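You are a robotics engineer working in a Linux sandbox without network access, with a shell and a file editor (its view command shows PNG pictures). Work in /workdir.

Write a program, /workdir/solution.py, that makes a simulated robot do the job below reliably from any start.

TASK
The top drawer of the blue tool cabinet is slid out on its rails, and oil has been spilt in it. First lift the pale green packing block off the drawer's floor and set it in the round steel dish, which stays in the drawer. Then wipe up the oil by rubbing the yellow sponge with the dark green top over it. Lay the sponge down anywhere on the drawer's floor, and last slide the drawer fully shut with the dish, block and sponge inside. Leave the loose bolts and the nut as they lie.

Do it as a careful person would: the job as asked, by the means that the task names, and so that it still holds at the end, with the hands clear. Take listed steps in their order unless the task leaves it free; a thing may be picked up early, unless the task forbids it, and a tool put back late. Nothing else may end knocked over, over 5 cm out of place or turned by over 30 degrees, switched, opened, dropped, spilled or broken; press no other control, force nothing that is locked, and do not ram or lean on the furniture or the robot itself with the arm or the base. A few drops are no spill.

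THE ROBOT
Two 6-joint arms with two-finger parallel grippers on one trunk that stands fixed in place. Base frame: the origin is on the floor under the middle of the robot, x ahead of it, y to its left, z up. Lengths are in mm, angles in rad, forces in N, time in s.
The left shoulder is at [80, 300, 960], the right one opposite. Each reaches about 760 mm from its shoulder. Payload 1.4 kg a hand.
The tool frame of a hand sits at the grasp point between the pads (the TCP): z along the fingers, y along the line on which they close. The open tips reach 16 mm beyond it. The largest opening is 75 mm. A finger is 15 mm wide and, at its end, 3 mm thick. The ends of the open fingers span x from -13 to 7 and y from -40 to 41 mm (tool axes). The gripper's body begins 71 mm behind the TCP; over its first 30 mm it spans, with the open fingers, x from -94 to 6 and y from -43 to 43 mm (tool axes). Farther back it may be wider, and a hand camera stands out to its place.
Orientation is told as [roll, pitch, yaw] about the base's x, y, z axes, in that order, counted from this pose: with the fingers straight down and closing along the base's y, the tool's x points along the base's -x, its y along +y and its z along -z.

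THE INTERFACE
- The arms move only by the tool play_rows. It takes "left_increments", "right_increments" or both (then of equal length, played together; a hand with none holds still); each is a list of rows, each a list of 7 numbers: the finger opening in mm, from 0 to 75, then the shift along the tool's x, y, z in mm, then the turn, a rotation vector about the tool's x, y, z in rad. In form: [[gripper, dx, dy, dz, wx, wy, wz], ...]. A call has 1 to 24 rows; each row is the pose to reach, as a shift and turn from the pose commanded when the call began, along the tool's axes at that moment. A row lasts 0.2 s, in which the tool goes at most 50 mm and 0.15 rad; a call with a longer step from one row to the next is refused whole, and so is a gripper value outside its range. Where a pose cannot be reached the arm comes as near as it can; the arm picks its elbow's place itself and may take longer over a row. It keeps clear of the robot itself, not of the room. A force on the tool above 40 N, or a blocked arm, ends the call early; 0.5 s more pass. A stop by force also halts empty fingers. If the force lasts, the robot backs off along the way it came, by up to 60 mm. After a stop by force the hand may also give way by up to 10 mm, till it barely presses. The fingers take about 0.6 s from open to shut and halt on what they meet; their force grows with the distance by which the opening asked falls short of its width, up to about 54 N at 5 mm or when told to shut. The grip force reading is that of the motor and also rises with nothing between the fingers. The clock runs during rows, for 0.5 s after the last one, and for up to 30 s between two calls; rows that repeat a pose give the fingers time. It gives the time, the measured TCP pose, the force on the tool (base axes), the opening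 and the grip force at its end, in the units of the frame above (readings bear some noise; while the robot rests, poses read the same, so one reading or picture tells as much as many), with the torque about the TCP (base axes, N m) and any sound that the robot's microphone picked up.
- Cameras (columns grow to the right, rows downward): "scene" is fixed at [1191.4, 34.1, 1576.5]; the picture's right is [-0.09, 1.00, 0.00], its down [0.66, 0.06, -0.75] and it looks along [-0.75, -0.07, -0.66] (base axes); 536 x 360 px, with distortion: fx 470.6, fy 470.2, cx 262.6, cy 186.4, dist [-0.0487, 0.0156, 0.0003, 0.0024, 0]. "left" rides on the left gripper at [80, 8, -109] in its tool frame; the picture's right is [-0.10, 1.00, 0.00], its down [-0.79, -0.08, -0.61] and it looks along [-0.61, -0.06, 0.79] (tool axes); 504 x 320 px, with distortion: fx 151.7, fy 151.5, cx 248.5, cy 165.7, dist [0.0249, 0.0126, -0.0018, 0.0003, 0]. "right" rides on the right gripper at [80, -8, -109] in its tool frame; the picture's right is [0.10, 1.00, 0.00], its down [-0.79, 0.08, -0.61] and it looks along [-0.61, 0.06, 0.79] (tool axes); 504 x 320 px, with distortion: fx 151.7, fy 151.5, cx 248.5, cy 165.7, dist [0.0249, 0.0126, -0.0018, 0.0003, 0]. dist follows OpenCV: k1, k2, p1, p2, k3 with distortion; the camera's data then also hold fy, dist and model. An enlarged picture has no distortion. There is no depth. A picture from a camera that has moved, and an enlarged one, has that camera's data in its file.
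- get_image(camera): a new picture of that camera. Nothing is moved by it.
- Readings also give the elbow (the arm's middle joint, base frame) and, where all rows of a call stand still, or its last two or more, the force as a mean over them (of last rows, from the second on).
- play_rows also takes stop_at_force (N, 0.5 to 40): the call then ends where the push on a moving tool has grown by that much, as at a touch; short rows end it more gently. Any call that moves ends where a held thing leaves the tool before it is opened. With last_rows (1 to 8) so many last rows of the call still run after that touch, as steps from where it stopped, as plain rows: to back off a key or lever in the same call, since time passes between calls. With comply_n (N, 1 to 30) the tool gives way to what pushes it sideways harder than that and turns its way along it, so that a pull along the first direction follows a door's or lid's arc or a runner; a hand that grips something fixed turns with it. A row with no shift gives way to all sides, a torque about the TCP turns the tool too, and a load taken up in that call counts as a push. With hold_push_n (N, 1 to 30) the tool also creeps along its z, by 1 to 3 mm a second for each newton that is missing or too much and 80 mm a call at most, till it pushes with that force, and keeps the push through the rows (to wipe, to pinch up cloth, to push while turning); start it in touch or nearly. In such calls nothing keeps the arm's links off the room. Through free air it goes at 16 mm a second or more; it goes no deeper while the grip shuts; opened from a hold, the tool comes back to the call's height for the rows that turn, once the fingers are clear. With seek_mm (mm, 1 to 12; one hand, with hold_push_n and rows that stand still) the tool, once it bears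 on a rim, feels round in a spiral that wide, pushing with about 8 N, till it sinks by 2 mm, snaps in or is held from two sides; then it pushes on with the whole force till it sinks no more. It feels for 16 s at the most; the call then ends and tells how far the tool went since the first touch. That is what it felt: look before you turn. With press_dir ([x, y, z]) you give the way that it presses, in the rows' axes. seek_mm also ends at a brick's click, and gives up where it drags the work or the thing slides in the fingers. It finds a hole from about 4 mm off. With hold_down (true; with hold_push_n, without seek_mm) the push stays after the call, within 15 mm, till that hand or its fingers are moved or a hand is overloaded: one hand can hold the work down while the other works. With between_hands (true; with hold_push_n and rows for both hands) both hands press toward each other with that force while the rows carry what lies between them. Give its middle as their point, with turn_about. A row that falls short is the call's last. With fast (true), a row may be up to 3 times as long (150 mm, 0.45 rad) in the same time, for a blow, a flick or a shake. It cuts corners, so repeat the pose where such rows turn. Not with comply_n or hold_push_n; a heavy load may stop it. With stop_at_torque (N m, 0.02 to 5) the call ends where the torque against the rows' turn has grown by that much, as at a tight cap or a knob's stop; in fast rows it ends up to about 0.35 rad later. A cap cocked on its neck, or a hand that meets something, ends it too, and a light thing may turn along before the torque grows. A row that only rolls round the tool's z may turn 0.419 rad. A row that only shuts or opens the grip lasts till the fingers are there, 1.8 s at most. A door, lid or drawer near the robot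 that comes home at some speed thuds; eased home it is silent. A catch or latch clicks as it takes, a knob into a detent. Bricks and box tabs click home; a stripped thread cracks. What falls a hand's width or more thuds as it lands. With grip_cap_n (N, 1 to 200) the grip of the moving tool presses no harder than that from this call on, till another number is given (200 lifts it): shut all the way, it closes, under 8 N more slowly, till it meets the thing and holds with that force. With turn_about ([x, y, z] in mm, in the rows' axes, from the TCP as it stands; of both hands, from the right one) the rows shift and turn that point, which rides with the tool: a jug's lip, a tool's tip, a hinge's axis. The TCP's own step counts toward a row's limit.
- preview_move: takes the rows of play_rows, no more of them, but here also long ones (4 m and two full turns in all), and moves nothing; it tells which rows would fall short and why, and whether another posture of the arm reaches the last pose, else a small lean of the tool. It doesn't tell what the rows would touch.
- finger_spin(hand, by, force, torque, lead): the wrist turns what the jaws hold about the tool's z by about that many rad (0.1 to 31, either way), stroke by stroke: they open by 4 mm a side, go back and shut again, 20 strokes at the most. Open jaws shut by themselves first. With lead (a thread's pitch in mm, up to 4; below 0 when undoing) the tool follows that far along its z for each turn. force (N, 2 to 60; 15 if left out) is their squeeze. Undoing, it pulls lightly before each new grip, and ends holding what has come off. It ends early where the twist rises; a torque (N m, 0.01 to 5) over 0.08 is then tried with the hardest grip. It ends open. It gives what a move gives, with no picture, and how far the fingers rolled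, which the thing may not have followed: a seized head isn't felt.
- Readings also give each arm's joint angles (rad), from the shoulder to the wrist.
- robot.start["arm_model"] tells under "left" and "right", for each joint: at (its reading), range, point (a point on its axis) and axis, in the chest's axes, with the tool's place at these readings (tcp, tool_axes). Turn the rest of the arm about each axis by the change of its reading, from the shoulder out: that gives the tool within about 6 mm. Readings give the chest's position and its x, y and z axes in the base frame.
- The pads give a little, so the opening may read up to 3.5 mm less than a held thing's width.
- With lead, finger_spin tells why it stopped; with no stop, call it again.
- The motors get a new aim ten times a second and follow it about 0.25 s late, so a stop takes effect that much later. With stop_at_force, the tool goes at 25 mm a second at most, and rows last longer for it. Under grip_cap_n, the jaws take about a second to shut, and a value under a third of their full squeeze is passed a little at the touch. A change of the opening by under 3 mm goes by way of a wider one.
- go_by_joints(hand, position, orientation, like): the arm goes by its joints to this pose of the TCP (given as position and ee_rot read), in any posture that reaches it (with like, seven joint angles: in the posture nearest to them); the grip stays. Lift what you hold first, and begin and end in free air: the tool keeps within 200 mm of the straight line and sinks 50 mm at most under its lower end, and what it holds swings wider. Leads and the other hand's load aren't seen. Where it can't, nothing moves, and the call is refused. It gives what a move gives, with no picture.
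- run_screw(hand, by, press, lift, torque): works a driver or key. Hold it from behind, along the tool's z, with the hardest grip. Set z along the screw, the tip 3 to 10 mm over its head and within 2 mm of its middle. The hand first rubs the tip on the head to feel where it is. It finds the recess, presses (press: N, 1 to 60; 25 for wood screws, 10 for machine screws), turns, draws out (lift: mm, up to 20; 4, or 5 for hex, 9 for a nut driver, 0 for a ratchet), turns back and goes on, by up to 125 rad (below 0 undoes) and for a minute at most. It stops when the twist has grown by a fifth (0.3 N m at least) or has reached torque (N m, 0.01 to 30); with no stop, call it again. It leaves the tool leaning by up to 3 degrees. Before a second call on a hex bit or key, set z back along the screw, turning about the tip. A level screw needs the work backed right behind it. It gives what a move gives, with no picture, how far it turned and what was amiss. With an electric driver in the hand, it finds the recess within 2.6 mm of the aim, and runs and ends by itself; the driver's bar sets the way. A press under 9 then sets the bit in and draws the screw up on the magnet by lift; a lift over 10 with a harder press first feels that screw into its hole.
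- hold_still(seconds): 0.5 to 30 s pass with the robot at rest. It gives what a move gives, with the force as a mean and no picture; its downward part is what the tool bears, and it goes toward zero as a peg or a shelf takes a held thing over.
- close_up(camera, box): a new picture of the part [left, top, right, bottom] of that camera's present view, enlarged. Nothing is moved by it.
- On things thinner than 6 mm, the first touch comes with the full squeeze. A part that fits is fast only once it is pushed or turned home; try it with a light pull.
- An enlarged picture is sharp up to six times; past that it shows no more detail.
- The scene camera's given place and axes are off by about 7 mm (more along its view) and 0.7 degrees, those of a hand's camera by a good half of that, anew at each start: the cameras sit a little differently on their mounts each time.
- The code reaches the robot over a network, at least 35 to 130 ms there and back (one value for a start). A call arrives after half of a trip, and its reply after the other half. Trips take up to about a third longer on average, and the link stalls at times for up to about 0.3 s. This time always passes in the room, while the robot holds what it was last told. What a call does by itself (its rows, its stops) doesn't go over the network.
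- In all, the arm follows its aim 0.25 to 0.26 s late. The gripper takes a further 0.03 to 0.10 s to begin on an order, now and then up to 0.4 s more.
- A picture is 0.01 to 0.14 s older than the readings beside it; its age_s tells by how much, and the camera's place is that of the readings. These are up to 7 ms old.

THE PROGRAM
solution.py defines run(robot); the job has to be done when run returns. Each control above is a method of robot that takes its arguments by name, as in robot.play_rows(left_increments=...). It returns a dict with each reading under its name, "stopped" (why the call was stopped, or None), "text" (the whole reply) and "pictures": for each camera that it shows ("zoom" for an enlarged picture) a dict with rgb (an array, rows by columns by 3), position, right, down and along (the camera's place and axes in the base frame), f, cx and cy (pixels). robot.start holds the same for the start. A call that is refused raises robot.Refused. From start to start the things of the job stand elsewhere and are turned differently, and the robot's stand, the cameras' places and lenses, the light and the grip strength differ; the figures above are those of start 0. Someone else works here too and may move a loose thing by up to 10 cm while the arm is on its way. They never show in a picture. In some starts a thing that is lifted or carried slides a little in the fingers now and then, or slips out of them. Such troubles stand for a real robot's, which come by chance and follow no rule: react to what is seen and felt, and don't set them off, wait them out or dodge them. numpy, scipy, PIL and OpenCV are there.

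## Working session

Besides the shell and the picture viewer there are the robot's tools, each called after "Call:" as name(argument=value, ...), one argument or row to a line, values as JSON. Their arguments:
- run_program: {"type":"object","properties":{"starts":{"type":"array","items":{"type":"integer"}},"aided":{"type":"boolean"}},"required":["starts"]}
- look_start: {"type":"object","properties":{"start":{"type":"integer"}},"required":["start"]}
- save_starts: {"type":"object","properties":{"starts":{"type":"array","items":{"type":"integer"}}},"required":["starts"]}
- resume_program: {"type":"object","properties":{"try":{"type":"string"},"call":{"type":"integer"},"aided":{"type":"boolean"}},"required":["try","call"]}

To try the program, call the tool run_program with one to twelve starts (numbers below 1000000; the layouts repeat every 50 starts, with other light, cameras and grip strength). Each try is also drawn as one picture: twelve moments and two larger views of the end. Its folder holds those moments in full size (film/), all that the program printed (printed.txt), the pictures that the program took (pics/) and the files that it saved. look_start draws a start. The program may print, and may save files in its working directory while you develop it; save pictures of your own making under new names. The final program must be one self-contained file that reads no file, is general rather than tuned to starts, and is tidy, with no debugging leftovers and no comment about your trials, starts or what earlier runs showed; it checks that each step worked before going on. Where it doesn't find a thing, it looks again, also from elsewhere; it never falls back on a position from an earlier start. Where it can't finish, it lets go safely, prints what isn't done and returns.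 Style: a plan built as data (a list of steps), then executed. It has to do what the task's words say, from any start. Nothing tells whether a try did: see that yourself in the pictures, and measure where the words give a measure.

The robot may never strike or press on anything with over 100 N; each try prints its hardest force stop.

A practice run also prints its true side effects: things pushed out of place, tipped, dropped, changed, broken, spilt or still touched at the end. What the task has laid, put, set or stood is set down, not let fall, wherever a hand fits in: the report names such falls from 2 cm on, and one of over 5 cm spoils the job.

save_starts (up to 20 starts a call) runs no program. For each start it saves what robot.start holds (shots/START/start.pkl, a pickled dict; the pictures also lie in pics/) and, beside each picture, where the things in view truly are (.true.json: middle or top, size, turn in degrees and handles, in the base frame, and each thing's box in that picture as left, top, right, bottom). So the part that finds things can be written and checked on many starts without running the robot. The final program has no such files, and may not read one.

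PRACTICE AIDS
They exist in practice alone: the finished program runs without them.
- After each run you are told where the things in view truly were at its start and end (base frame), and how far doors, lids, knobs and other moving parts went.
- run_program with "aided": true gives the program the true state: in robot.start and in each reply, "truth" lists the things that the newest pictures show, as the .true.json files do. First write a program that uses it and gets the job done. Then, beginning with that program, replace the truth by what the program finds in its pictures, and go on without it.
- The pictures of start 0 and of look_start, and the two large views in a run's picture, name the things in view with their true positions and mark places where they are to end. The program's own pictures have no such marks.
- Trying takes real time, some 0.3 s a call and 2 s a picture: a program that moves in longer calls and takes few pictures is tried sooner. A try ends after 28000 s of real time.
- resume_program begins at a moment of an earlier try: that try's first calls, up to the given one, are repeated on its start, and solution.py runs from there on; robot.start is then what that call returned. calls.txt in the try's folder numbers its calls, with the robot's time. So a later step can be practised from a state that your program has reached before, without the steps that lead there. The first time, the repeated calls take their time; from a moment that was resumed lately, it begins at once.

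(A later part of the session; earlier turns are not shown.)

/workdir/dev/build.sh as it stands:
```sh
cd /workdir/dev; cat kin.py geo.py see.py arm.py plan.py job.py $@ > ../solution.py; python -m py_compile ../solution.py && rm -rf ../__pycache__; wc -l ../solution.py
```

```bash
cd /workdir; cat dev/arm.py dev/kin.py dev/geo.py
```

```text
class Setback(Exception):
    """A step went wrong; it may be tried afresh."""


class Hand:
    """One arm. Its poses are told in the scene camera's frame, from which its readings differ by `shift`."""

    def __init__(self, robot, side):
        self.robot, self.side, self.kin = robot, side, Kinematics(robot.start, side)
        self.opening, self.load, self.parked = OPEN, None, False
        self.shift, self.mount = np.zeros(3), np.zeros(3)
        self.note(robot.start)

    def note(self, reply):
        pos, self.rot = tool_pose(reply, self.side)
        self.pos, self.force = pos - self.shift, np.array(reply[self.side + "_force"])
        self.width, self.text = reply[self.side + "_width"], reply.get("text", "")

    def register(self, change):
        self.shift, self.pos, self.kin.base = self.shift + change, self.pos - change, self.kin.base - change

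    def outline(self):
        """Groups of balls that enclose the fingers, the gripper, what it holds, its camera and the arm."""
        balls, count = hand_balls(self.width), len(FINGER)
        groups = [balls[:count], balls[count:2 * count], balls[2 * count:-4], balls[-4:]]
        groups[:0] = [] if self.load is None else [self.load]
        joints = self.kin.joints(self.kin.inverse(self.pos, self.rot)[0])
        return ([np.c_[group[:, :3] @ self.rot.T + self.pos, group[:, 3]] for group in groups]
                + [np.c_[joints[i:i + 2], [42, 42]] for i in range(3)])

    def view(self):
        view = View(self.robot.get_image(camera=self.side)["pictures"][self.side])
        view = view.corrected(np.zeros(3), self.rot @ self.mount - self.shift)
        view.cover(self.outline()[:-4], 2)
        return view

    def clearance(self, obstacles, pos, rot, opening, landing=True):
        """Per pose: the least gap (mm) to the obstacles, and the room (rad) left in the joints.

        In a landing the fingertips and what they hold may come down to the floor."""
        balls = hand_balls(opening)
        may_land = balls[:, 2] > -30
        if self.load is not None:
            balls, may_land = np.vstack([balls, self.load]), np.r_[may_land, [True] * len(self.load)]
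        posture, room = self.kin.inverse(pos, rot)
        _, elbow, pitch, wrist = np.moveaxis(self.kin.joints(posture), -2, 0)
        arm = np.stack([wrist, pitch, 0.7 * pitch + 0.3 * elbow], -2)
        points = np.concatenate([pos[..., None, :] + balls[:, :3] @ np.swapaxes(rot, -1, -2), arm], -2)
        floor = np.where(np.r_[may_land & landing, [False] * 3], np.inf, points[..., 2] - FLOOR)
        sizes = np.r_[balls[:, 3] + 0.05 * np.linalg.norm(balls[:, [0, 2]], axis=1), [ARM_RADIUS] * 3]
        return (np.minimum(obstacles.distance(points), floor) - sizes).min(-1), room

    def play(self, positions, rotations=None, push=None, **options):
        """Pass through these poses, pressing down with `push` newtons if given."""
        positions = np.atleast_2d(positions)
        rotations = np.broadcast_to(self.rot if rotations is None else rotations, (len(positions), 3, 3))
        positions = self.kin.within_reach(positions, rotations)
        pos, rot, self.parked = self.pos, self.rot, False
        for first in range(0, len(positions), 24):
            places, axes = positions[first:first + 24], rotations[first:first + 24]
            rows = np.c_[np.full(len(places), self.opening), (places - pos) @ rot, Rotation.from_matrix(rot.T @ axes).as_rotvec()]
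            if push:
                options.update(hold_push_n=push, press_dir=(-UP @ rot).tolist())
            reply = self.robot.play_rows(**{self.side + "_increments": rows.tolist()}, **options)
            self.note(reply)
            if reply["stopped"]:
                raise Setback(f"the {self.side} arm stopped: {reply['stopped']}")
            pos, rot = places[-1], axes[-1]

    def line(self, pos, rot=None, step=15.0, **options):
        spin = Rotation.from_matrix((self.rot if rot is None else rot) @ self.rot.T).as_rotvec()
        count = int(max(np.linalg.norm(pos - self.pos) / step, np.linalg.norm(spin) * 180 / step)) + 1
        share = np.arange(1, count + 1)[:, None] / count
        self.play(self.pos + share * (pos - self.pos), turn(share * spin) @ self.rot, **options)

    def settle(self, pos, rot, within=1.5):
        """Go to a pose and work off what friction and sag leave of the way."""
        for _ in range(5):
            self.line(pos, rot, step=5)
            if np.linalg.norm((pos - self.pos) * [1, 1, 0.5]) < within:
                break

    def rise(self, height):
        goal, rot = self.pos + height * UP, self.rot
        for _ in range(3):
            if goal[2] - self.pos[2] > 5:
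                self.line(goal, rot, step=7)

    def touch_down(self):
        """Sink until the hand, or what it holds, bears lightly on something."""
        for _ in range(8):
            height = self.pos[2]
            self.play([self.pos] * 7, push=3)
            if height - self.pos[2] < 6:
                break

    def grip(self, opening, force=200):
        self.opening = opening
        self.play([self.pos] * 6, grip_cap_n=force)

    def route(self, obstacles, goal, margin=25.0):
        """Go to a posture by the joints, with the shoulder raised wherever the way would pass too near."""
        here = self.kin.inverse(self.pos, self.rot)[0]
        share, lifts = np.linspace(0, 1, 31), np.arange(0, 0.7, 0.01)
        direct, raised = here + share[:, None] * (goal - here), np.array([0, -1, 0, 0, 0, 0])
        poses = self.kin.forward(direct[:, None] + lifts[:, None] * raised)
        gap = self.clearance(obstacles, *poses, max(self.opening, self.width), landing=False)[0]
        along = np.r_[0, np.cumsum(np.linalg.norm(np.diff(poses[0][:, 0], axis=0), axis=1))]
        need = np.minimum(margin, np.minimum(gap[0, 0] + 0.25 * along, gap[-1, 0] + 0.25 * (along[-1] - along)) - 3)
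        lift = np.where(gap < need[:, None], lifts + lifts[1], 0).max(1)
        lift = np.minimum(np.maximum.accumulate(lift), np.maximum.accumulate(lift[::-1])[::-1])
        path = np.vstack([here, direct + lift[:, None] * raised, goal])
        pos, rot = self.kin.forward(path)
        turned = Rotation.from_matrix(rot[1:] @ np.swapaxes(rot[:-1], 1, 2)).magnitude()
        rows = np.r_[0, np.cumsum(np.maximum(np.linalg.norm(np.diff(pos, axis=0), axis=1) / margin, turned / 0.1))]
        at = np.linspace(0, rows[-1], int(rows[-1]) + 3)[1:]
        self.play(*self.kin.forward(np.stack([np.interp(at, rows, joint) for joint in path.T], 1)))

    def go(self, obstacles, pos, rot, margin=25.0, within=4.0):
        self.route(obstacles, self.kin.inverse(pos, rot)[0], margin)
        if np.linalg.norm(pos - self.pos) > within:
            self.settle(pos, rot, within)

    def standoff(self, obstacles, pos, rot, height):
        """The position nearest to `height` above a pose that leaves a wide gap all round."""
        side = np.arange(-60, 61, 12)
        shifts = np.stack(np.meshgrid(side, side, np.arange(0, 150, 10)), -1).reshape(-1, 3)
        places = pos + height * UP + shifts
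        gap, room = self.clearance(obstacles, places, np.tile(rot, (len(places), 1, 1)), max(self.opening, self.width))
        return places[np.argmax(6 * np.minimum(gap, 28) + 1500 * np.minimum(room, 0) - np.linalg.norm(shifts, axis=1))]

    def rest_posture(self, wrist=1.1):
        return np.array([0.3 if self.side == "left" else -0.3, -0.45, 2.0, wrist, 0, 0])

    def park(self, obstacles):
        """Rise clear of whatever is at the fingers, and go where the arm hides nothing."""
        if not self.parked:
            self.rise(50)
            self.route(obstacles, self.rest_posture())
            self.parked = True

    def calibrate(self, obstacles):
        """Learn how the camera sits on its mount, from the shut fingers seen against the ceiling."""
        self.opening = 0.0
        for wrist in (0.0, -0.3, 0.3):
            self.route(obstacles, self.rest_posture(wrist))
            view = self.view()
            offset = find_tips(view, self.pos + self.rot @ [7, 0, 15])
            if offset is not None:
                self.mount -= offset @ view.axes[:2] @ self.rot
                break
        self.opening = OPEN
        self.route(obstacles, self.rest_posture())
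        self.parked = True
import collections
import copy
import itertools

import numpy as np
import cv2
from scipy import ndimage
from scipy.spatial.transform import Rotation

DOWN = np.diag([-1.0, 1.0, -1.0])


def turn(vector):
    vector = np.asarray(vector, float)
    return Rotation.from_rotvec(vector.reshape(-1, 3)).as_matrix().reshape(vector.shape + (3,))


def about_z(angle):
    return turn(np.multiply.outer(angle, [0.0, 0.0, 1.0]))


def tool_pose(reply, side):
    rot = Rotation.from_euler("xyz", reply[side + "_ee_rot"]).as_matrix() @ DOWN
    return np.array(reply[side + "_position"], float), rot


class Kinematics:
    """Closed-form kinematics of one arm; a posture is (swing, shoulder, elbow, wrist pitch, wrist yaw, roll)."""

    def __init__(self, start, side):
        model = start["arm_model"][side]
        point = np.array(model["point"]) + start["chest position"]
        axis, at, axes = np.array(model["axis"]), np.array(model["at"]), np.array(model["tool_axes"])
        self.base = np.array([point[0][0], point[0][1], point[1][2]])
        self.offset = np.linalg.norm((point[1] - point[0])[:2])
        upper, fore = point[3] - point[1], point[4] - point[3]
        self.upper, self.fore = np.linalg.norm(upper), np.linalg.norm(fore)
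        self.reach = self.upper + self.fore - 12
        self.crook = at[3] - np.arccos(upper @ fore / self.upper / self.fore)
        wrist = point[5] + axis[5] * ((point[6] - point[5]) @ axis[5])
        self.link = np.linalg.norm(wrist - point[4])
        self.tcp = (np.array(model["tcp"]) + start["chest position"] - wrist) @ axes
        limits = np.array(model["range"])[[0, 1, 3, 4, 5, 6]]
        limits[0] = np.sort(limits[0] * axis[0][2])
        limits[4] -= np.pi / 2
        self.limits = limits

    def inverse(self, pos, rot):
        """Postures for TCP poses, and the room (rad, or 200 mm of stretch) that each leaves to the nearest limit."""
        wrist = pos - rot @ self.tcp - self.base
        swing = np.arctan2(wrist[..., 1], wrist[..., 0])
        local = about_z(-swing) @ rot
        pitch = np.arctan2(local[..., 0, 2], local[..., 2, 2]) % (2 * np.pi)
        yaw = np.arcsin(np.clip(local[..., 1, 2], -1, 1))
        roll = np.arctan2(local[..., 1, 0], local[..., 1, 1])
        out = np.hypot(wrist[..., 0], wrist[..., 1]) - self.offset - self.link * np.sin(pitch)
        up = wrist[..., 2] - self.link * np.cos(pitch)
        cosine = (out ** 2 + up ** 2 - self.upper ** 2 - self.fore ** 2) / (2 * self.upper * self.fore)
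        bend = np.arccos(np.clip(cosine, -1, 1))
        shoulder = np.arctan2(out, up) - np.arctan2(self.fore * np.sin(bend), self.upper + self.fore * np.cos(bend))
        elbow = bend + self.crook
        posture = np.stack([swing, shoulder, elbow, pitch - shoulder - elbow, yaw, roll], -1)
        room = np.minimum(posture - self.limits[:, 0], self.limits[:, 1] - posture) - 0.04
        room[..., 2] = np.minimum(self.limits[2, 1] - elbow - 0.04, (self.reach - np.hypot(out, up) - 4) / 200)
        return posture, room.min(-1)

    def within_reach(self, pos, rot):
        """Positions drawn in just so far that the elbow stays bent: on a straight arm the force reading runs wild."""
        posture = self.inverse(pos, rot)[0]
        joints = self.joints(posture)
        stretch = pos - self.forward(posture)[0] + joints[..., 2, :] - joints[..., 0, :]
        return pos - stretch * np.maximum(1 - self.reach / np.linalg.norm(stretch, axis=-1, keepdims=True), 0)

    def joints(self, posture):
        """The shoulder, elbow, pitch joint and wrist points."""
        swing, shoulder, elbow, wrist = np.moveaxis(posture[..., :4], -1, 0)
        angles = np.stack([np.full_like(swing, np.pi / 2), shoulder, shoulder + elbow - self.crook, shoulder + elbow + wrist], -1)
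        lengths = [self.offset, self.upper, self.fore, self.link]
        out, up = np.cumsum(lengths * np.sin(angles), -1), np.cumsum(lengths * np.cos(angles), -1)
        return self.base + np.stack([out * np.cos(swing)[..., None], out * np.sin(swing)[..., None], up], -1)

    def forward(self, posture):
        rot = (about_z(posture[..., 0]) @ turn(np.multiply.outer(posture[..., 1:4].sum(-1), [0.0, 1.0, 0.0]))
               @ turn(np.multiply.outer(posture[..., 4], [-1.0, 0.0, 0.0])) @ about_z(posture[..., 5]))
        return self.joints(posture)[..., 3, :] + rot @ self.tcp, rot

FLOOR = 795.0
FRONT, SIDE, FACE, TRAVEL = 201.0, 300.0, -152.0, 375.0
HANDLE, HANDLE_Z = 255.0, 912.0
DISH_RADIUS, DISH_HEIGHT, DISH_FLOOR, DISH_BASE = 74.0, 42.0, 62.0, 14.0
SIZES = {"block": np.array([72.0, 40.0, 16.0]), "sponge": np.array([90.0, 60.0, 31.0])}
TIP, OPEN, ARM_RADIUS = 16.0, 75.0, 48.0
UP = np.array([0.0, 0.0, 1.0])

# Boxes (low corner, high corner) in the drawer's frame: u out along the rails, v across, z up.
SLIDING = np.array([[[FRONT, -315, 780], [219, 315, 932]], [[219, -300, 895], [HANDLE, 300, 922]],
                    [[FACE, SIDE, 780], [FRONT, SIDE + 3, 899]], [[FACE, -SIDE - 3, 780], [FRONT, -SIDE, 899]]])
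STANDING = np.array([[[-620, -342, 0], [FACE, 342, 969]], [[-620, -330, 960], [-240, 330, 1065]],
                     [[-620, -330, 960], [-370, 330, 1260]]], float)

# Balls (x, y, z, radius) in the tool's frame; a finger's y counts from its pad.
FINGER = np.array([[4, 1.5, 13, 3], [-7, 1.5, 13, 3], [3, 3, 0, 4], [-17, 3, 0, 4], [1, 6, -18, 6], [-30, 5, -18, 5],
                   [-2, 10, -36, 9], [-25, 10, -36, 9], [-48, 8, -38, 8], [-4, 17, -58, 12], [-30, 17, -58, 12],
                   [-58, 15, -60, 11], [-88, 13, -63, 9]], float)
BODY = np.array([[x, y, -79, 11] for x in (-84, -44, -4) for y in (-34, 0, 34)]
                + [[-44, 0, z, 31] for z in (-105, -135, -165)]
                + [[-82, 0, -102, 17], [10, 0, -118, 10], [35, 0, -118, 10], [60, 0, -118, 11], [86, 0, -120, 21]], float)


def hand_balls(opening):
    finger = FINGER + [0, opening / 2, 0, 0]
    return np.vstack([finger, finger * [1, -1, 1, 1], BODY])


def box_distance(points, boxes):
    points = np.ascontiguousarray(np.moveaxis(points, -1, 0), np.float32)
    nearest = np.inf
    for low, high in boxes.tolist():
        beyond = np.array([np.maximum(a - p, p - b) for a, b, p in zip(low, high, points)])
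        nearest = np.minimum(nearest, np.sqrt((np.maximum(beyond, 0) ** 2).sum(0)) + np.minimum(beyond.max(0), 0))
    return nearest


class Drawer:
    """The frame of the fully open drawer, and how far it has slid in from there."""

    def __init__(self, x, y, heading):
        self.origin, self.axes, self.heading = np.array([x, y, 0.0]), about_z(heading), heading
        self.slid = 0.0

    def local(self, points):
        return (points - self.origin) @ self.axes

    def world(self, points):
        return np.asarray(points, float) @ self.axes.T + self.origin

    def boxes(self):
        return np.vstack([SLIDING - [self.slid, 0, 0], STANDING])


class Obstacles:
    """The furniture, the dish, and upright posts (x, y, radius, height) that stand for other things in the drawer."""

    def __init__(self, drawer, dish=None, posts=()):
        self.drawer, self.dish, self.posts = drawer, dish, posts

    def distance(self, points):
        gap = box_distance(self.drawer.local(points), self.drawer.boxes())
        low = points[..., 2] < FLOOR + DISH_HEIGHT + 60
        x, y, z = (points[low] - FLOOR * UP).T.astype(np.float32)
        sides = [(np.hypot(x - a, y - b) - radius, z - height) for a, b, radius, height in self.posts]
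        if self.dish is not None:
            out = np.hypot(x - self.dish[0], y - self.dish[1])
            wall = np.interp(z, [DISH_BASE, DISH_HEIGHT], [DISH_FLOOR, DISH_RADIUS - 2])
            sides.append((np.maximum(wall - out, out - DISH_RADIUS), z - DISH_HEIGHT))
        nearest = gap[low]
        for beside, above in sides:
            outside = np.hypot(np.maximum(beside, 0), np.maximum(above, 0))
            nearest = np.minimum(nearest, outside + np.minimum(np.maximum(beside, above), 0))
        gap[low] = nearest
        return gap


def search(score, low, high, tribes=16, count=240, rounds=14):
    """The best point of a box for a vectorised score: tribes spread along the first axis evolve, the worst die out."""
    rng = np.random.default_rng(0)
    low, span = np.array(low, float), np.subtract(high, low)
    points = rng.random((tribes, 2 * count, len(low)))
    points[..., 0] = (points[..., 0] + np.arange(tribes)[:, None]) / tribes
    for spread in np.geomspace(0.15, 0.008, rounds):
        values = score((low + points * span).reshape(-1, len(low))).reshape(points.shape[:2])
        alive = np.argsort(-values.max(1))[:max(2, int(0.88 * len(points)))]
        elite = points[alive[:, None], np.argsort(-values[alive])[:, :count // 20]]
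        fresh = np.tile(elite, (1, 19, 1))
        fresh += rng.normal(size=fresh.shape) * spread * rng.random(fresh.shape[:2] + (1,)) * np.r_[0.4, [1.5] * (len(low) - 1)]
        points = np.clip(np.concatenate([elite, fresh], 1), 0, 1)
    return low + elite[0, 0] * span, values.max()


def apply(rot, vector):
    return (rot @ np.asarray(vector, float)[..., None])[..., 0]


def tool_axes(yaw, pitch, roll):
    return about_z(yaw) @ turn(np.multiply.outer(roll, [1, 0, 0])) @ turn(np.multiply.outer(pitch, [0, 1, 0])) @ DOWN


def tip_depth(rot, opening):
    """How far the lowest corner of the fingertips lies below the TCP."""
    down = -rot[..., 2, :]
    return TIP * down[..., 2] + np.maximum(7 * down[..., 0], -10 * down[..., 0]) + np.abs(down[..., 1]) * (opening / 2 + 2)
```

```bash
cd /workdir; cat dev/see.py; cat dev/trace.py dev/lib.py dev/f8.py
```

```text
def corners(low, high):
    return np.array([[x, y, z] for x in (low[0], high[0]) for y in (low[1], high[1]) for z in (low[2], high[2])], float)


def slab(length, width, radius, heights):
    """Corner points of a rounded rectangle at each of the heights."""
    angle = np.radians([[a + b for b in (0, 45, 90)] for a in (0, 90, 180, 270)])
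    centre = np.array([[1, 1], [-1, 1], [-1, -1], [1, -1]]) * [length / 2 - radius, width / 2 - radius]
    flat = (centre[:, None] + radius * np.stack([np.cos(angle), np.sin(angle)], -1)).reshape(-1, 2)
    return np.vstack([np.c_[flat, np.full(len(flat), z)] for z in heights])


SHAPES = {"block": np.vstack([corners((-36, -20, 0), (36, 20, 0)), corners((-30, -14, 16), (30, 14, 16))])[::2],
          "sponge": slab(92, 62, 7, (25, 31))}


def refine(residuals, guess, steps, sigmas, scale, rounds=8, expected=None):
    """Robust least squares, with a prior of the given widths round the guess."""
    x, prior = np.array(guess, float), 1 / np.square(sigmas)
    expected = x.copy() if expected is None else expected
    for _ in range(rounds):
        error = residuals(x) / scale
        slope = np.stack([(residuals(x + h) - residuals(x - h)) / (2 * scale * h.sum()) for h in np.diag(steps)], 1)
        weight = 1 / (1 + error ** 2) ** 1.5 * min(1.0, 150 / len(error))
        x -= np.linalg.solve(slope.T @ (slope * weight[:, None]) + np.diag(prior),
                             slope.T @ (error * weight) + prior * (x - expected))
    return x


def blocked(eye, points, boxes):
    """Whether a box lies on the line from the eye to each point."""
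    hit = np.zeros(np.broadcast(eye, points).shape[:-1], bool)
    way = points - eye + 1e-6
    for low, high in boxes:
        first, second = (low - eye) / way, (high - eye) / way
        hit |= np.maximum(np.minimum(first, second).max(-1), 0) < np.minimum(np.maximum(first, second).min(-1), 1)
    return hit


class View:
    """A picture freed of distortion and colour cast, with its camera."""

    def __init__(self, picture):
        rgb, self.f, self.centre = picture["rgb"], picture["f"], np.array([picture["cx"], picture["cy"]])
        self.axes = np.array([picture["right"], picture["down"], picture["along"]], float)
        self.position = np.array(picture["position"], float)
        self.covered = np.zeros(rgb.shape[:2], np.uint8)
        if picture.get("dist") is not None:
            lens = np.array([[self.f, 0, self.centre[0]], [0, self.f, self.centre[1]], [0, 0, 1]])
            true_lens = lens.copy()
            true_lens[1, 1] = picture.get("fy", self.f)
            maps = cv2.initUndistortRectifyMap(true_lens, np.array(picture["dist"], float), None, lens, rgb.shape[1::-1], cv2.CV_32F)
            rgb = cv2.remap(rgb, *maps, cv2.INTER_LINEAR, borderMode=cv2.BORDER_REPLICATE)
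            self.covered = cv2.remap(self.covered, *maps, cv2.INTER_NEAREST, borderValue=1)
        self.rgb = rgb
        colour = cv2.GaussianBlur(rgb.astype(np.float32), (0, 0), 0.7)
        self.light = colour.mean(2)
        grey = (self.light > 25) & (self.light < 230) & (np.ptp(colour, axis=2) < 0.22 * self.light)
        if grey.sum() > 500:
            colour /= np.median(colour[grey] / self.light[grey, None], 0)
        red, green, blue = np.moveaxis(np.log(colour + 8), 2, 0)
        self.green, self.blue = green - red, blue - green
        self.glare = cv2.dilate((colour.max(2) > 225).astype(np.uint8), np.ones((3, 3))) * (self.green < 0.085)

    def corrected(self, tilt, shift):
        view = copy.copy(self)
        view.axes, view.position = self.axes @ turn(tilt).T, self.position + shift
        return view

    def depth(self, points):
        return (points - self.position) @ self.axes[2]

    def project(self, points):
        seen = (points - self.position) @ self.axes.T
        return seen[..., :2] / np.maximum(seen[..., 2:], 1) * self.f + self.centre

    def onto(self, pixels, height):
        way = (pixels - self.centre) / self.f @ self.axes[:2] + self.axes[2]
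        return self.position + way * ((height - self.position[2]) / np.minimum(way[..., 2:], -1e-3))

    def sample(self, image, pixels, outside=0.0):
        grid = pixels.reshape(-1, pixels.shape[-2], 2).astype(np.float32)
        return cv2.remap(image, grid, None, cv2.INTER_LINEAR, borderValue=outside).reshape(pixels.shape[:-1])

    def cover(self, groups, margin):
        """Mark the outline of each group of balls as hidden."""
        ring = about_z(np.arange(8) * np.pi / 4)[:, :, 0] @ self.axes
        for balls in groups:
            points = (balls[:, None, :3] + ring * (balls[:, 3, None, None] + margin)).reshape(-1, 3)
            points = points[self.depth(points) > 15]
            if len(points) > 2:
                cv2.fillConvexPoly(self.covered, cv2.convexHull(self.project(points).astype(np.int32)), 1)

    def shows(self, points, drawer, margin=4.0):
        """Whether each point is in the picture, behind neither the robot nor the furniture."""
        boxes = drawer.boxes()[:len(SLIDING) + 1] + np.array([[-margin], [margin]])
        pixels = self.project(points)
        inside = np.all((pixels > 2) & (pixels < np.array(self.light.shape[::-1]) - 3), -1)
        free = self.sample(self.covered, pixels) == 0
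        return inside & free & ~blocked(drawer.local(self.position), drawer.local(points), boxes)

    def blueness(self):
        return np.where(self.blue > 0.02, np.clip((self.blue + self.green - 0.12) / 0.24, 0, 1), 0).astype(np.float32)


def paint_cabinet(view, drawer, slid=0.0):
    """How blue each pixel would be, with the drawer slid in that far."""
    inner, outer = 204 - slid, 219 - slid
    parts = [[(((-600, -338, 500), (-162, 338, 950)), 255), (((-600, -342, 933), (FACE, 342, 960)), 255),
              (((-600, -330, 960), (-164, 330, 960)), 0), (((-164, -342, 960), (FACE, 342, 969)), 255),
              (((-550, 330, 960), (FACE, 342, 969)), 255), (((-550, -342, 960), (FACE, -330, 969)), 255)],
             [(((-162, -304, 790), (max(inner, -162), 304, 897)), 0)],
             [(((inner, -315, 789), (outer, 315, 931)), 255)], [(((outer, -298, 912), (HANDLE - slid, 298, 927)), 0)]]
    if drawer.local(view.position)[0] > -162:
        parts[0].insert(1, (((-162, -304, 790), (-162, 304, 933)), 0))
    nearest = int(np.searchsorted([-162, max(inner, -162), outer], drawer.local(view.position)[0]))
    rows, columns = view.light.shape
    canvas = np.zeros((3 * rows, 3 * columns), np.uint8)
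    for index in [*range(nearest), *range(3, nearest, -1), nearest]:
        for box, value in parts[index]:
            outline = (view.project(drawer.world(corners(*box))) * 3 + 1) * 16
            cv2.fillConvexPoly(canvas, cv2.convexHull(outline.astype(np.int32)), value, cv2.LINE_8, 4)
    return cv2.resize(canvas, (columns, rows), interpolation=cv2.INTER_AREA).astype(np.float32) / 255


def find_drawer(view):
    """The open drawer, from the blue edges of its front and of the cabinet's top; None if they don't show."""
    blue, cell = view.blueness(), 6
    grid = np.stack(np.meshgrid(np.arange(-300, 1500, cell), np.arange(-1000, 1000, cell), indexing="ij"), -1)
    flat = {z: cv2.GaussianBlur(view.sample(blue, view.project(np.dstack([grid, np.full(grid.shape[:2], z)]))), (0, 0), 1)
            for z in (930, 968)}
    across, back = np.arange(-300, 301, 30), np.arange(-200, -450, -30)
    marks = ([(211, v, 930, 1) for v in across] + [(243, v, 930, -1) for v in across[::2]]
             + [(-158, v, 968, 1) for v in across] + [(-195, v, 968, -1) for v in across[::2]]
             + [(u, v, 968, 1) for u in back for v in (-336, 336)] + [(u, v, 968, -0.5) for u in back for v in (-305, 305)]
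             + [(211, v, 930, w) for v, w in ((-308, 2), (308, 2), (-345, -2), (345, -2))])
    marks, best = np.array(marks, float), (0, None)
    for heading in np.radians(np.arange(90, 270, 2)):
        shifts = np.rint((marks[:, :3] @ about_z(heading).T)[:, :2] / cell).astype(int)
        score = sum(w * flat[int(z)][110 + i:190 + i, 105 + j:230 + j] for (i, j), (_, _, z, w) in zip(shifts, marks))
        if score.max() > best[0]:
            i, j = np.unravel_index(score.argmax(), score.shape)
            best = (score.max(), [*grid[110 + i, 105 + j], heading])
    if best[1] is None:
        return None
    guess = x = np.r_[best[1], 0, 0, 0]

    def painted(x, blur):
        return cv2.GaussianBlur(paint_cabinet(view.corrected([x[3], x[4], 0], x[5] * UP), Drawer(*x[:3])), (0, 0), blur)

    for blur in (4.0, 2.0, 1.2):
        edges = (np.abs(painted(x, blur) - 0.5) < 0.47) & (view.covered == 0)
        if edges.sum() < 500:
            return None
        seen = cv2.GaussianBlur(blue, (0, 0), blur)[edges]
        x = refine(lambda x: painted(x, blur)[edges] - seen, x, [1.5, 1.5, 0.004, 0.002, 0.002, 1.5],
                   [50, 50, 0.1, 0.008, 0.008, 6], 0.2, 5, guess)
    near = (np.abs(painted(x, 4.0) - 0.5) < 0.48) & (view.covered == 0)
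    if not np.corrcoef(painted(x, 1.0)[near], blue[near])[0, 1] > 0.55:
        return None
    return Drawer(*x[:3]), np.array([x[3], x[4], 0]), x[5] * UP


def find_slide(view, drawer):
    """How far the drawer has slid in; where the picture leaves that open, as near as may be to what was known."""
    blue, free = view.blueness(), (view.covered == 0) & (paint_cabinet(view, drawer, TRAVEL) == 0)

    def misfit(slid):
        return np.square(paint_cabinet(view, drawer, slid) - blue)[free].sum() + 0.05 * abs(slid - drawer.slid)

    rough = min(np.linspace(0, TRAVEL, 51), key=misfit)
    return min(np.clip(rough + np.arange(-6, 7), 0, TRAVEL), key=misfit)


class Sighting:
    """Where a thing lies, and the height error of the hand whose camera saw it."""

    def __init__(self, x, y, yaw, rise=0.0):
        self.centre, self.axes, self.rise = np.array([x, y, FLOOR]), about_z(yaw), rise

    def world(self, points):
        return points @ self.axes.T + self.centre


def green_patches(view, name):
    """Masks of the patches with the block's pale green or the sponge's dark green, largest first."""
    tint = view.blue + 0.61 * view.green
    smooth = cv2.GaussianBlur(np.where(view.green > 0.07, tint, 0), (0, 0), 1.5)
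    greenish = (view.blue < -0.15 * view.green) & (view.light > 14)
    least = 0.085 if name == "block" else np.clip(9 / (view.light + 8), 0.1, 0.15)
    mask = greenish & (view.green > least) & (smooth > -0.008 if name == "block" else smooth < 0.008)
    mask = cv2.morphologyEx(mask.astype(np.uint8), cv2.MORPH_OPEN, np.ones((3, 3)))
    count, labels, stats, _ = cv2.connectedComponentsWithStats(mask)
    for index in 1 + np.argsort(-stats[1:, 4])[:6]:
        patch = labels == index
        if stats[index, 4] > 40 and (np.median(view.green[patch]) < 0.28 if name == "block" else np.median(tint[patch]) < -0.02):
            yield patch


def find_thing(view, drawer, name, tcp=None, base=0.0):
    """Fit the outline of the block or the sponge; with a hand's TCP, the error of that hand's pose is fitted too."""
    shape, pivot = SHAPES[name], view.position if tcp is None else tcp
    level = FLOOR + base + shape[:, 2].mean()
    sigmas = [300, 300, 3] + ([1e-6] * 3 if tcp is None else [0.035, 0.035, 5])
    inner = np.stack(np.meshgrid(np.linspace(-.85, .85, 9), np.linspace(-.7, .7, 5), [1.0]), -1).reshape(-1, 3) * shape.max(0)

    def placed(points, x):
        return (points @ about_z(x[2]).T + [x[0], x[1], FLOOR + base - x[5]] - pivot) @ turn([x[3], x[4], 0]) + pivot

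    best, dazzled = (0.55, None), cv2.dilate(view.glare, np.ones((3, 3)))
    for patch in green_patches(view, name):
        middle = view.onto(np.argwhere(patch).mean(0)[::-1], level)
        u, v, _ = drawer.local(middle)
        if not (FACE - 30 < u < FRONT + 30 and abs(v) < SIDE + 30):
            continue
        edge = max(cv2.findContours(patch.astype(np.uint8), cv2.RETR_EXTERNAL, cv2.CHAIN_APPROX_NONE)[0], key=len)[:, 0]
        patch = cv2.fillPoly(np.zeros(patch.shape, np.float32), [edge], 1)
        edge = edge[::len(edge) // 150 + 1].astype(float)
        edge = edge[view.shows(view.onto(edge, level), drawer) & (view.sample(dazzled, edge) == 0)]
        if len(edge) < 15:
            continue
        size = view.depth(middle) / view.f

        def outside(x):
            hull = cv2.convexHull(view.project(placed(shape, x)).astype(np.float32))[:, 0].astype(float)
            normal = (np.roll(hull, -1, 0) - hull)[:, ::-1] * [1, -1]
            normal /= np.linalg.norm(normal, axis=1, keepdims=True)
            return (edge @ normal.T - (hull * normal).sum(1)).max(1) * size

        steps, scale = [0.3, 0.3, 0.005, 0.003, 0.003, 0.3], max(1.0, 0.8 * size)
        starts = [refine(lambda x: outside(np.r_[x, 0, 0, 0]), [*middle[:2], yaw], steps[:3], sigmas[:3], 6.0, 5)
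                  for yaw in np.arange(4) * np.pi / 4]
        for guess in sorted(starts, key=lambda x: np.abs(outside(np.r_[x, 0, 0, 0])).mean())[:2]:
            x = refine(outside, np.r_[guess, 0, 0, 0], steps, sigmas, scale, 10)
            top = placed(inner, x)
            shown = view.shows(top, drawer, 0)
            if shown.mean() > 0.3:
                filled = view.sample(np.maximum(patch, 0.8 * dazzled).astype(np.float32), view.project(top))[shown].mean()
                match = filled * np.mean(1 / (1 + (outside(x) / (3 * scale)) ** 2))
                if match > best[0]:
                    best = (match, Sighting(*x[[0, 1, 2, 5]]))
    return best[1]


def find_dish(view, drawer, near=None, reach=130):
    """The middle of the dish, from the round edge of its rim; None if no such edge stands out."""
    shade = np.log(cv2.GaussianBlur(view.light, (0, 0), 1) + 25)
    spokes = about_z(np.arange(60) * np.pi / 30)[:, :, 0]

    def score(centres, width):
        rim = centres[:, None] + (DISH_RADIUS - 1) * spokes + DISH_HEIGHT * UP
        shown = view.shows(rim, drawer)
        ring = np.array([view.sample(shade, view.project(rim + k * width * spokes)) for k in (-1, 0, 1)])
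        slide = width * np.cross(UP, spokes)
        along = np.abs(view.sample(shade, view.project(rim + slide)) - view.sample(shade, view.project(rim - slide)))
        edge = np.clip((np.abs(np.diff(ring, axis=0)).sum(0) - along) / 0.25, 0, 1)
        return (edge * shown).sum(1) / np.maximum(shown.sum(1), 30)

    def mesh(us, vs):
        return np.stack(np.meshgrid(us, vs, [0.0]), -1).reshape(-1, 3)

    centres = drawer.world(mesh(np.arange(FACE + 50, FRONT - 55, 4), np.arange(55 - SIDE, SIDE - 55, 4)) + FLOOR * UP)
    if near is not None:
        centres = centres[np.linalg.norm(centres - near, axis=1) < reach]
    centres = centres[score(centres, 5).argmax()] + mesh(np.arange(-5, 6), np.arange(-5, 6))
    scores = score(centres, 4)
    return centres[scores.argmax()] if scores.max() > 0.55 else None


def find_tips(view, apex):
    """How far (along the picture's right and down) the wedge of the shut fingers shows from its due place."""
    across, down = np.meshgrid(np.arange(-28, 28.1, 0.5), np.arange(-36, 36.1, 0.5))
    shade = view.sample(np.log(view.light + 25), view.project(apex) + np.dstack([across, down]) * view.f / view.depth(apex))
    outside = np.maximum(np.abs(across) - np.interp(down, [0, 15, 20], [2, 6.5, 10]), -down)
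    band = (np.abs(outside) < 2.5) & (down < 20)
    outer, inner = band & (outside > 0), band & (outside < 0)
    score = cv2.filter2D(shade, -1, outer / outer.sum() - inner / inner.sum()) * (np.hypot(across, down) < 14)
    return np.array([across.flat[score.argmax()], down.flat[score.argmax()]]) if score.max() > 0.25 else None


class FloorMap:
    """The drawer's floor from above: which cells show, and which stand out as yellowish or bright."""

    CELL = 2.0

    def __init__(self, view, drawer):
        u, v = np.meshgrid(np.arange(FACE - TRAVEL, FRONT, self.CELL), np.arange(-SIDE, SIDE, self.CELL))
        self.cells = np.dstack([u, v, np.full(u.shape, FLOOR)])
        points = drawer.world(self.cells - [drawer.slid, 0, 0])
        self.shown, pixels = view.shows(points, drawer, 8), view.project(points)

        def relief(image):
            flat = view.sample(image, pixels)
            flat = np.where(self.shown, flat - np.median(flat[self.shown]), 0)
            ground = cv2.medianBlur(np.clip(127 * flat + 127.5, 0, 255).astype(np.uint8), 81) / 127 - 1
            return cv2.GaussianBlur(flat - ground, (0, 0), 1.3) * self.shown

        bright = relief(np.log(view.light + 8))
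        self.yellow, self.bright = (relief(view.blue) < -0.04) & (bright > -0.3), bright > 0.3
        self.marks = cv2.morphologyEx((self.yellow | self.bright).astype(np.uint8), cv2.MORPH_CLOSE, np.ones((3, 3)))
        self.free, self.parts = None, []

    def depth(self, mask):
        return cv2.distanceTransform(np.pad(mask.astype(np.uint8), 1), cv2.DIST_L2, 5)[1:-1, 1:-1] * self.CELL

    def points(self, mask, drawer):
        return drawer.world(self.cells[mask] - [drawer.slid, 0, 0])

    def spill(self):
        """The cells of the broadest patch, if it is broad enough for a spill."""
        depth = self.depth(self.marks)
        labels = cv2.connectedComponents(cv2.morphologyEx(self.marks, cv2.MORPH_OPEN, np.ones((5, 5))))[1]
        return labels == labels.flat[depth.argmax()] if depth.max() > 16 else None

    def traces(self, spill):
        """The cells on and round a spill that are still oily."""
        return (cv2.morphologyEx(self.marks, cv2.MORPH_OPEN, np.ones((5, 5))) > 0) & (self.depth(~spill) < 20)

    def sort_out(self, spill):
        """Tell the bolts and the nut, bright specks away from the spill, from the free floor."""
        specks = self.bright & (self.depth(~spill) > 25)
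        _, labels, stats, _ = cv2.connectedComponentsWithStats(specks.astype(np.uint8))
        self.parts = [labels == index for index in 1 + np.flatnonzero(stats[1:, 4] > 25)]
        self.free = self.depth(self.shown & ~np.any(self.parts + [~self.shown], 0))

    def posts(self, drawer):
        circles = [cv2.minEnclosingCircle(self.points(part, drawer)[:, :2].astype(np.float32)) for part in self.parts]
        return [(x, y, radius, 12.0) for (x, y), radius in circles if radius < 45]

    def room(self, points, drawer):
        """How far the floor is known to be free round each point."""
        column, row, _ = np.moveaxis((drawer.local(points) + [drawer.slid, 0, 0] - self.cells[0, 0]) / self.CELL, -1, 0)
        return ndimage.map_coordinates(self.free, [row, column], order=1)


import pickle, time, traceback
_log = open('log.txt', 'w'); _views = []; _G = {}
def L(*a): print(f"[{_G.get('t',0):.0f}]", *a, file=_log, flush=True)
def R(x, n=0): return np.round(np.asarray(x, float), n).tolist() if n else np.round(np.asarray(x, float)).astype(int).tolist()
def loc(p):
    d = _G['job'].site.drawer
    return R(d.local(p) - [0, 0, FLOOR]) if d is not None else R(p)
def wrap(owner, name, after):
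    f = getattr(owner, name) if not isinstance(owner, dict) else owner[name]
    def g(*a, **k):
        t = time.process_time(); r = f(*a, **k); after(r, time.process_time() - t, *a, **k); return r
    owner.__setitem__(name, g) if isinstance(owner, dict) else setattr(owner, name, g)
def ang(rot):
    z = rot[:, 2]; return f"tilt {np.degrees(np.arccos(-z[2])):.0f} roll {np.degrees(np.arcsin(rot[2,1])):.0f}"
wrap(Job, '__init__', lambda r, t, s, *a: _G.update(job=s))
_play = Hand.play
_moves = []
def _p(s, P, Rr=None, push=None, **k):
    P = np.atleast_2d(P); err = None; before = (s.pos + s.shift, s.rot)
    try: _play(s, P, Rr, push, **k)
    except Setback as e: err = e
    snd = [l for l in s.text.split('\n') if 'heard' in l]
    L('   play', s.side[0], len(P), 'push' if push else '', k or '', loc(s.pos), 'err', R((s.pos - P[-1]) @ (_G['job'].site.drawer.axes if _G['job'].site.drawer else np.eye(3))), 'w', s.width, 'F', R(s.force), *snd, err or '')
    _moves.append(dict(side=s.side, before=before, P=P + s.shift, R=Rr, after=(s.pos + s.shift, s.rot), push=push, force=s.force, err=bool(err), text=s.text))
    if err: raise err
Hand.play = _p
wrap(Hand, 'note', lambda r, t, s, rep: (_G.update(t=rep.get('t', 0)), _G.update(text=rep.get('text'))))
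wrap(Hand, 'register', lambda r, t, s, c: L(' register', s.side, R(c, 1), R(s.shift, 1)))
wrap(Hand, 'calibrate', lambda r, t, s, o: L(' mount', s.side, R(s.mount, 1)))
def _keep(v, tag, **k):
    j = _G['job']; _views.append(dict(tag=tag, t=_G['t'], rgb=v.rgb, f=v.f, centre=v.centre, axes=v.axes, position=v.position, covered=v.covered.copy(), corr=j.site.correction,
        drawer=j.site.drawer and (*j.site.drawer.origin[:2], j.site.drawer.heading, j.site.drawer.slid), dish=j.site.dish, spill=j.site.spill, things={n: (t.centre, t.axes) for n, t in j.site.things.items()}, **k)); L(' view', len(_views) - 1, tag)
wrap(Hand, 'view', lambda v, t, s: _keep(v, s.side, pos=s.pos, rot=s.rot, width=s.width))
wrap(Site, 'scene_view', lambda v, t, s: _keep(v, 'scene'))
G = globals()
def _yaw(a): return round((np.degrees(np.arctan2(a[1, 0], a[0, 0]) - _G['job'].site.drawer.heading) + 90) % 180 - 90)
wrap(G, 'find_thing', lambda r, t, v, d, n, *a, **k: L(' find', n, r and (loc(r.centre), _yaw(r.axes), R(r.rise, 1))))
wrap(G, 'find_dish', lambda r, t, *a, **k: L(' find dish', None if r is None else loc(r)))
wrap(G, 'find_slide', lambda r, t, *a: L(' slid', r))
for _n in ('plan_block_hold', 'plan_sponge_hold', 'plan_pinch'):
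    wrap(G, _n, lambda r, t, *a, _n=_n, **k: L(_n, f'{t:.1f}s', r[0].side, R(r[1].offset), ang(r[1].axes), 'skew', round(np.degrees(np.arcsin(abs(r[1].axes[0, 1])))), r[1].opening, 'ease', round(r[2], 1)))
for _n in ('plan_block_place', 'plan_lay', 'plan_push', 'plan_survey'):
    wrap(G, _n, lambda r, t, *a, _n=_n, **k: L(_n, f'{t:.1f}s', loc(r[-3]), ang(r[-2]), 'ease', round(r[-1], 1)))
wrap(G, 'plan_wipe', lambda r, t, *a: L('plan_wipe', len(r[0]), loc(r[0][0, 0]), loc(r[0][-1, 1]), ang(r[1]), 'ease', round(r[2], 1)))
wrap(Site, 'find_oil', lambda r, t, s, *a: L(' oil', len(s.oil), len(s.oil) and (R(s.drawer.local(s.oil).min(0)[:2]), R(s.drawer.local(s.oil).max(0)[:2])), [loc(np.r_[p[:2], FLOOR])[:2] + [round(p[2])] for p in s.floor.posts(s.drawer)]))
_run, _print = run, print
def print(*a, **k):
    _print(*a, **k)
    if 'file' not in k: L('PRINT', *a)
def run(robot):
    try: _run(robot)
    finally: pickle.dump(_views, open('views.pkl', 'wb')); pickle.dump(_moves, open('moves.pkl', 'wb'))
from common import *
import time,sys,types,os
np.set_printoptions(suppress=True,linewidth=200)
rad=np.radians;deg=np.degrees
exec(''.join(open(f'/workdir/dev/{n}.py').read() for n in os.environ.get('MODS','kin geo see arm plan job').split()))
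def setup(s):
    S=load(s);T=truth(s);R,o=dframe(T); job=Job(types.SimpleNamespace(start=S)); site=job.site
    site.drawer=Drawer(o[0],o[1],np.arctan2(R[1,0],R[0,0])); site.dish=np.array(T['steel parts dish']['centre'])*[1,1,0]+[0,0,795]
    sp=T['sponge'];C=np.array(sp['corners']);e=max([C[1]-C[0],C[2]-C[1]],key=lambda x:np.linalg.norm(x[:2])); b=T['packing block']
    site.things={'block':Sighting(*b['centre'][:2],rad(b['yaw'])),'sponge':Sighting(*sp['centre'][:2],np.arctan2(e[1],e[0]))}
    site.oil=site.drawer.world([[u,v,FLOOR] for u in(48,124) for v in(-45,52)])
    return job,site,job.hands
def lyaw(site,a): return round((deg(np.arctan2(a[1,0],a[0,0])-site.drawer.heading)+90)%180-90)
def views(run):
    o=pickle.load(open(f'/workdir/runs/{run}/views.pkl','rb'))
    for e in o:
        v=View(dict(rgb=e['rgb'],f=e['f'],cx=e['centre'][0],cy=e['centre'][1],right=e['axes'][0],down=e['axes'][1],along=e['axes'][2],position=e['position'])); v.covered=e['covered'].copy()
        e['view']=v.corrected(*e['corr']) if e['tag']=='scene' else v
        if e['drawer']: e['d']=Drawer(*e['drawer'][:3]); e['d'].slid=e['drawer'][3]
    return o
from lib import *
class Fl:
    def posts(s,d): return [(*d.world([u,v,0])[:2],r,12.) for u,v,r in((-76,-90,32),(-62,215,32),(-63,49,11))]
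    def room(s,P,d):
        L=d.local(P); return np.min([np.hypot(P[...,0]-x,P[...,1]-y)-r for x,y,r,_ in s.posts(d)]+[FRONT-L[...,0],SIDE-abs(L[...,1]),L[...,0]-FACE,np.hypot(*(P-site.dish)[...,:2].T).T-83],0)
def desc(h,hold,e): return f"{h.side[0]} e{e:3.0f} sk{deg(np.arcsin(abs(hold.axes[0,1]))):3.0f} t{deg(np.arccos(-hold.axes[2,2])):3.0f} r{deg(np.arcsin(hold.axes[2,1])):3.0f}"
name=sys.argv[2]; planner=plan_block_hold if name=='block' else plan_sponge_hold
for s in range(int(sys.argv[1]),50,2):
    job,site,H=setup(s); site.floor=Fl(); t=np.linspace(0,6.28,30); site.oil=site.drawer.world(np.vstack([np.c_[85+k*40*np.cos(t),5+k*48*np.sin(t),t*0+FLOOR] for k in(.5,1)]))
    if name=='sponge': site.things['block'].centre=site.dish
    b=site.things[name]; out=f"{s:2d} {site.drawer.local(b.centre)[:2].round().astype(int)} {lyaw(site,b.axes):3d} "; p=planner(H,site); out+=desc(*p)
    if p[2]<6:
        t0=time.time(); q=plan_pinch(H,site,name); pos,rot,e=plan_slide(H,q[0],q[1],site,name); A=rot@q[1].axes.T; c=pos-A@q[1].offset
        site.things[name]=Sighting(*c[:2],np.arctan2(A[1,0],A[0,0])); out+=f" | pinch {desc(*q)} -> {site.drawer.local(c)[:2].round().astype(int)} {lyaw(site,A):3d} e{e:3.0f} {time.time()-t0:.0f}s | {desc(*planner(H,site))}"
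    print(out,flush=True)
```

```bash
cd /workdir; sh dev/build.sh trace.py
```

```text
1349 ../solution.py
```

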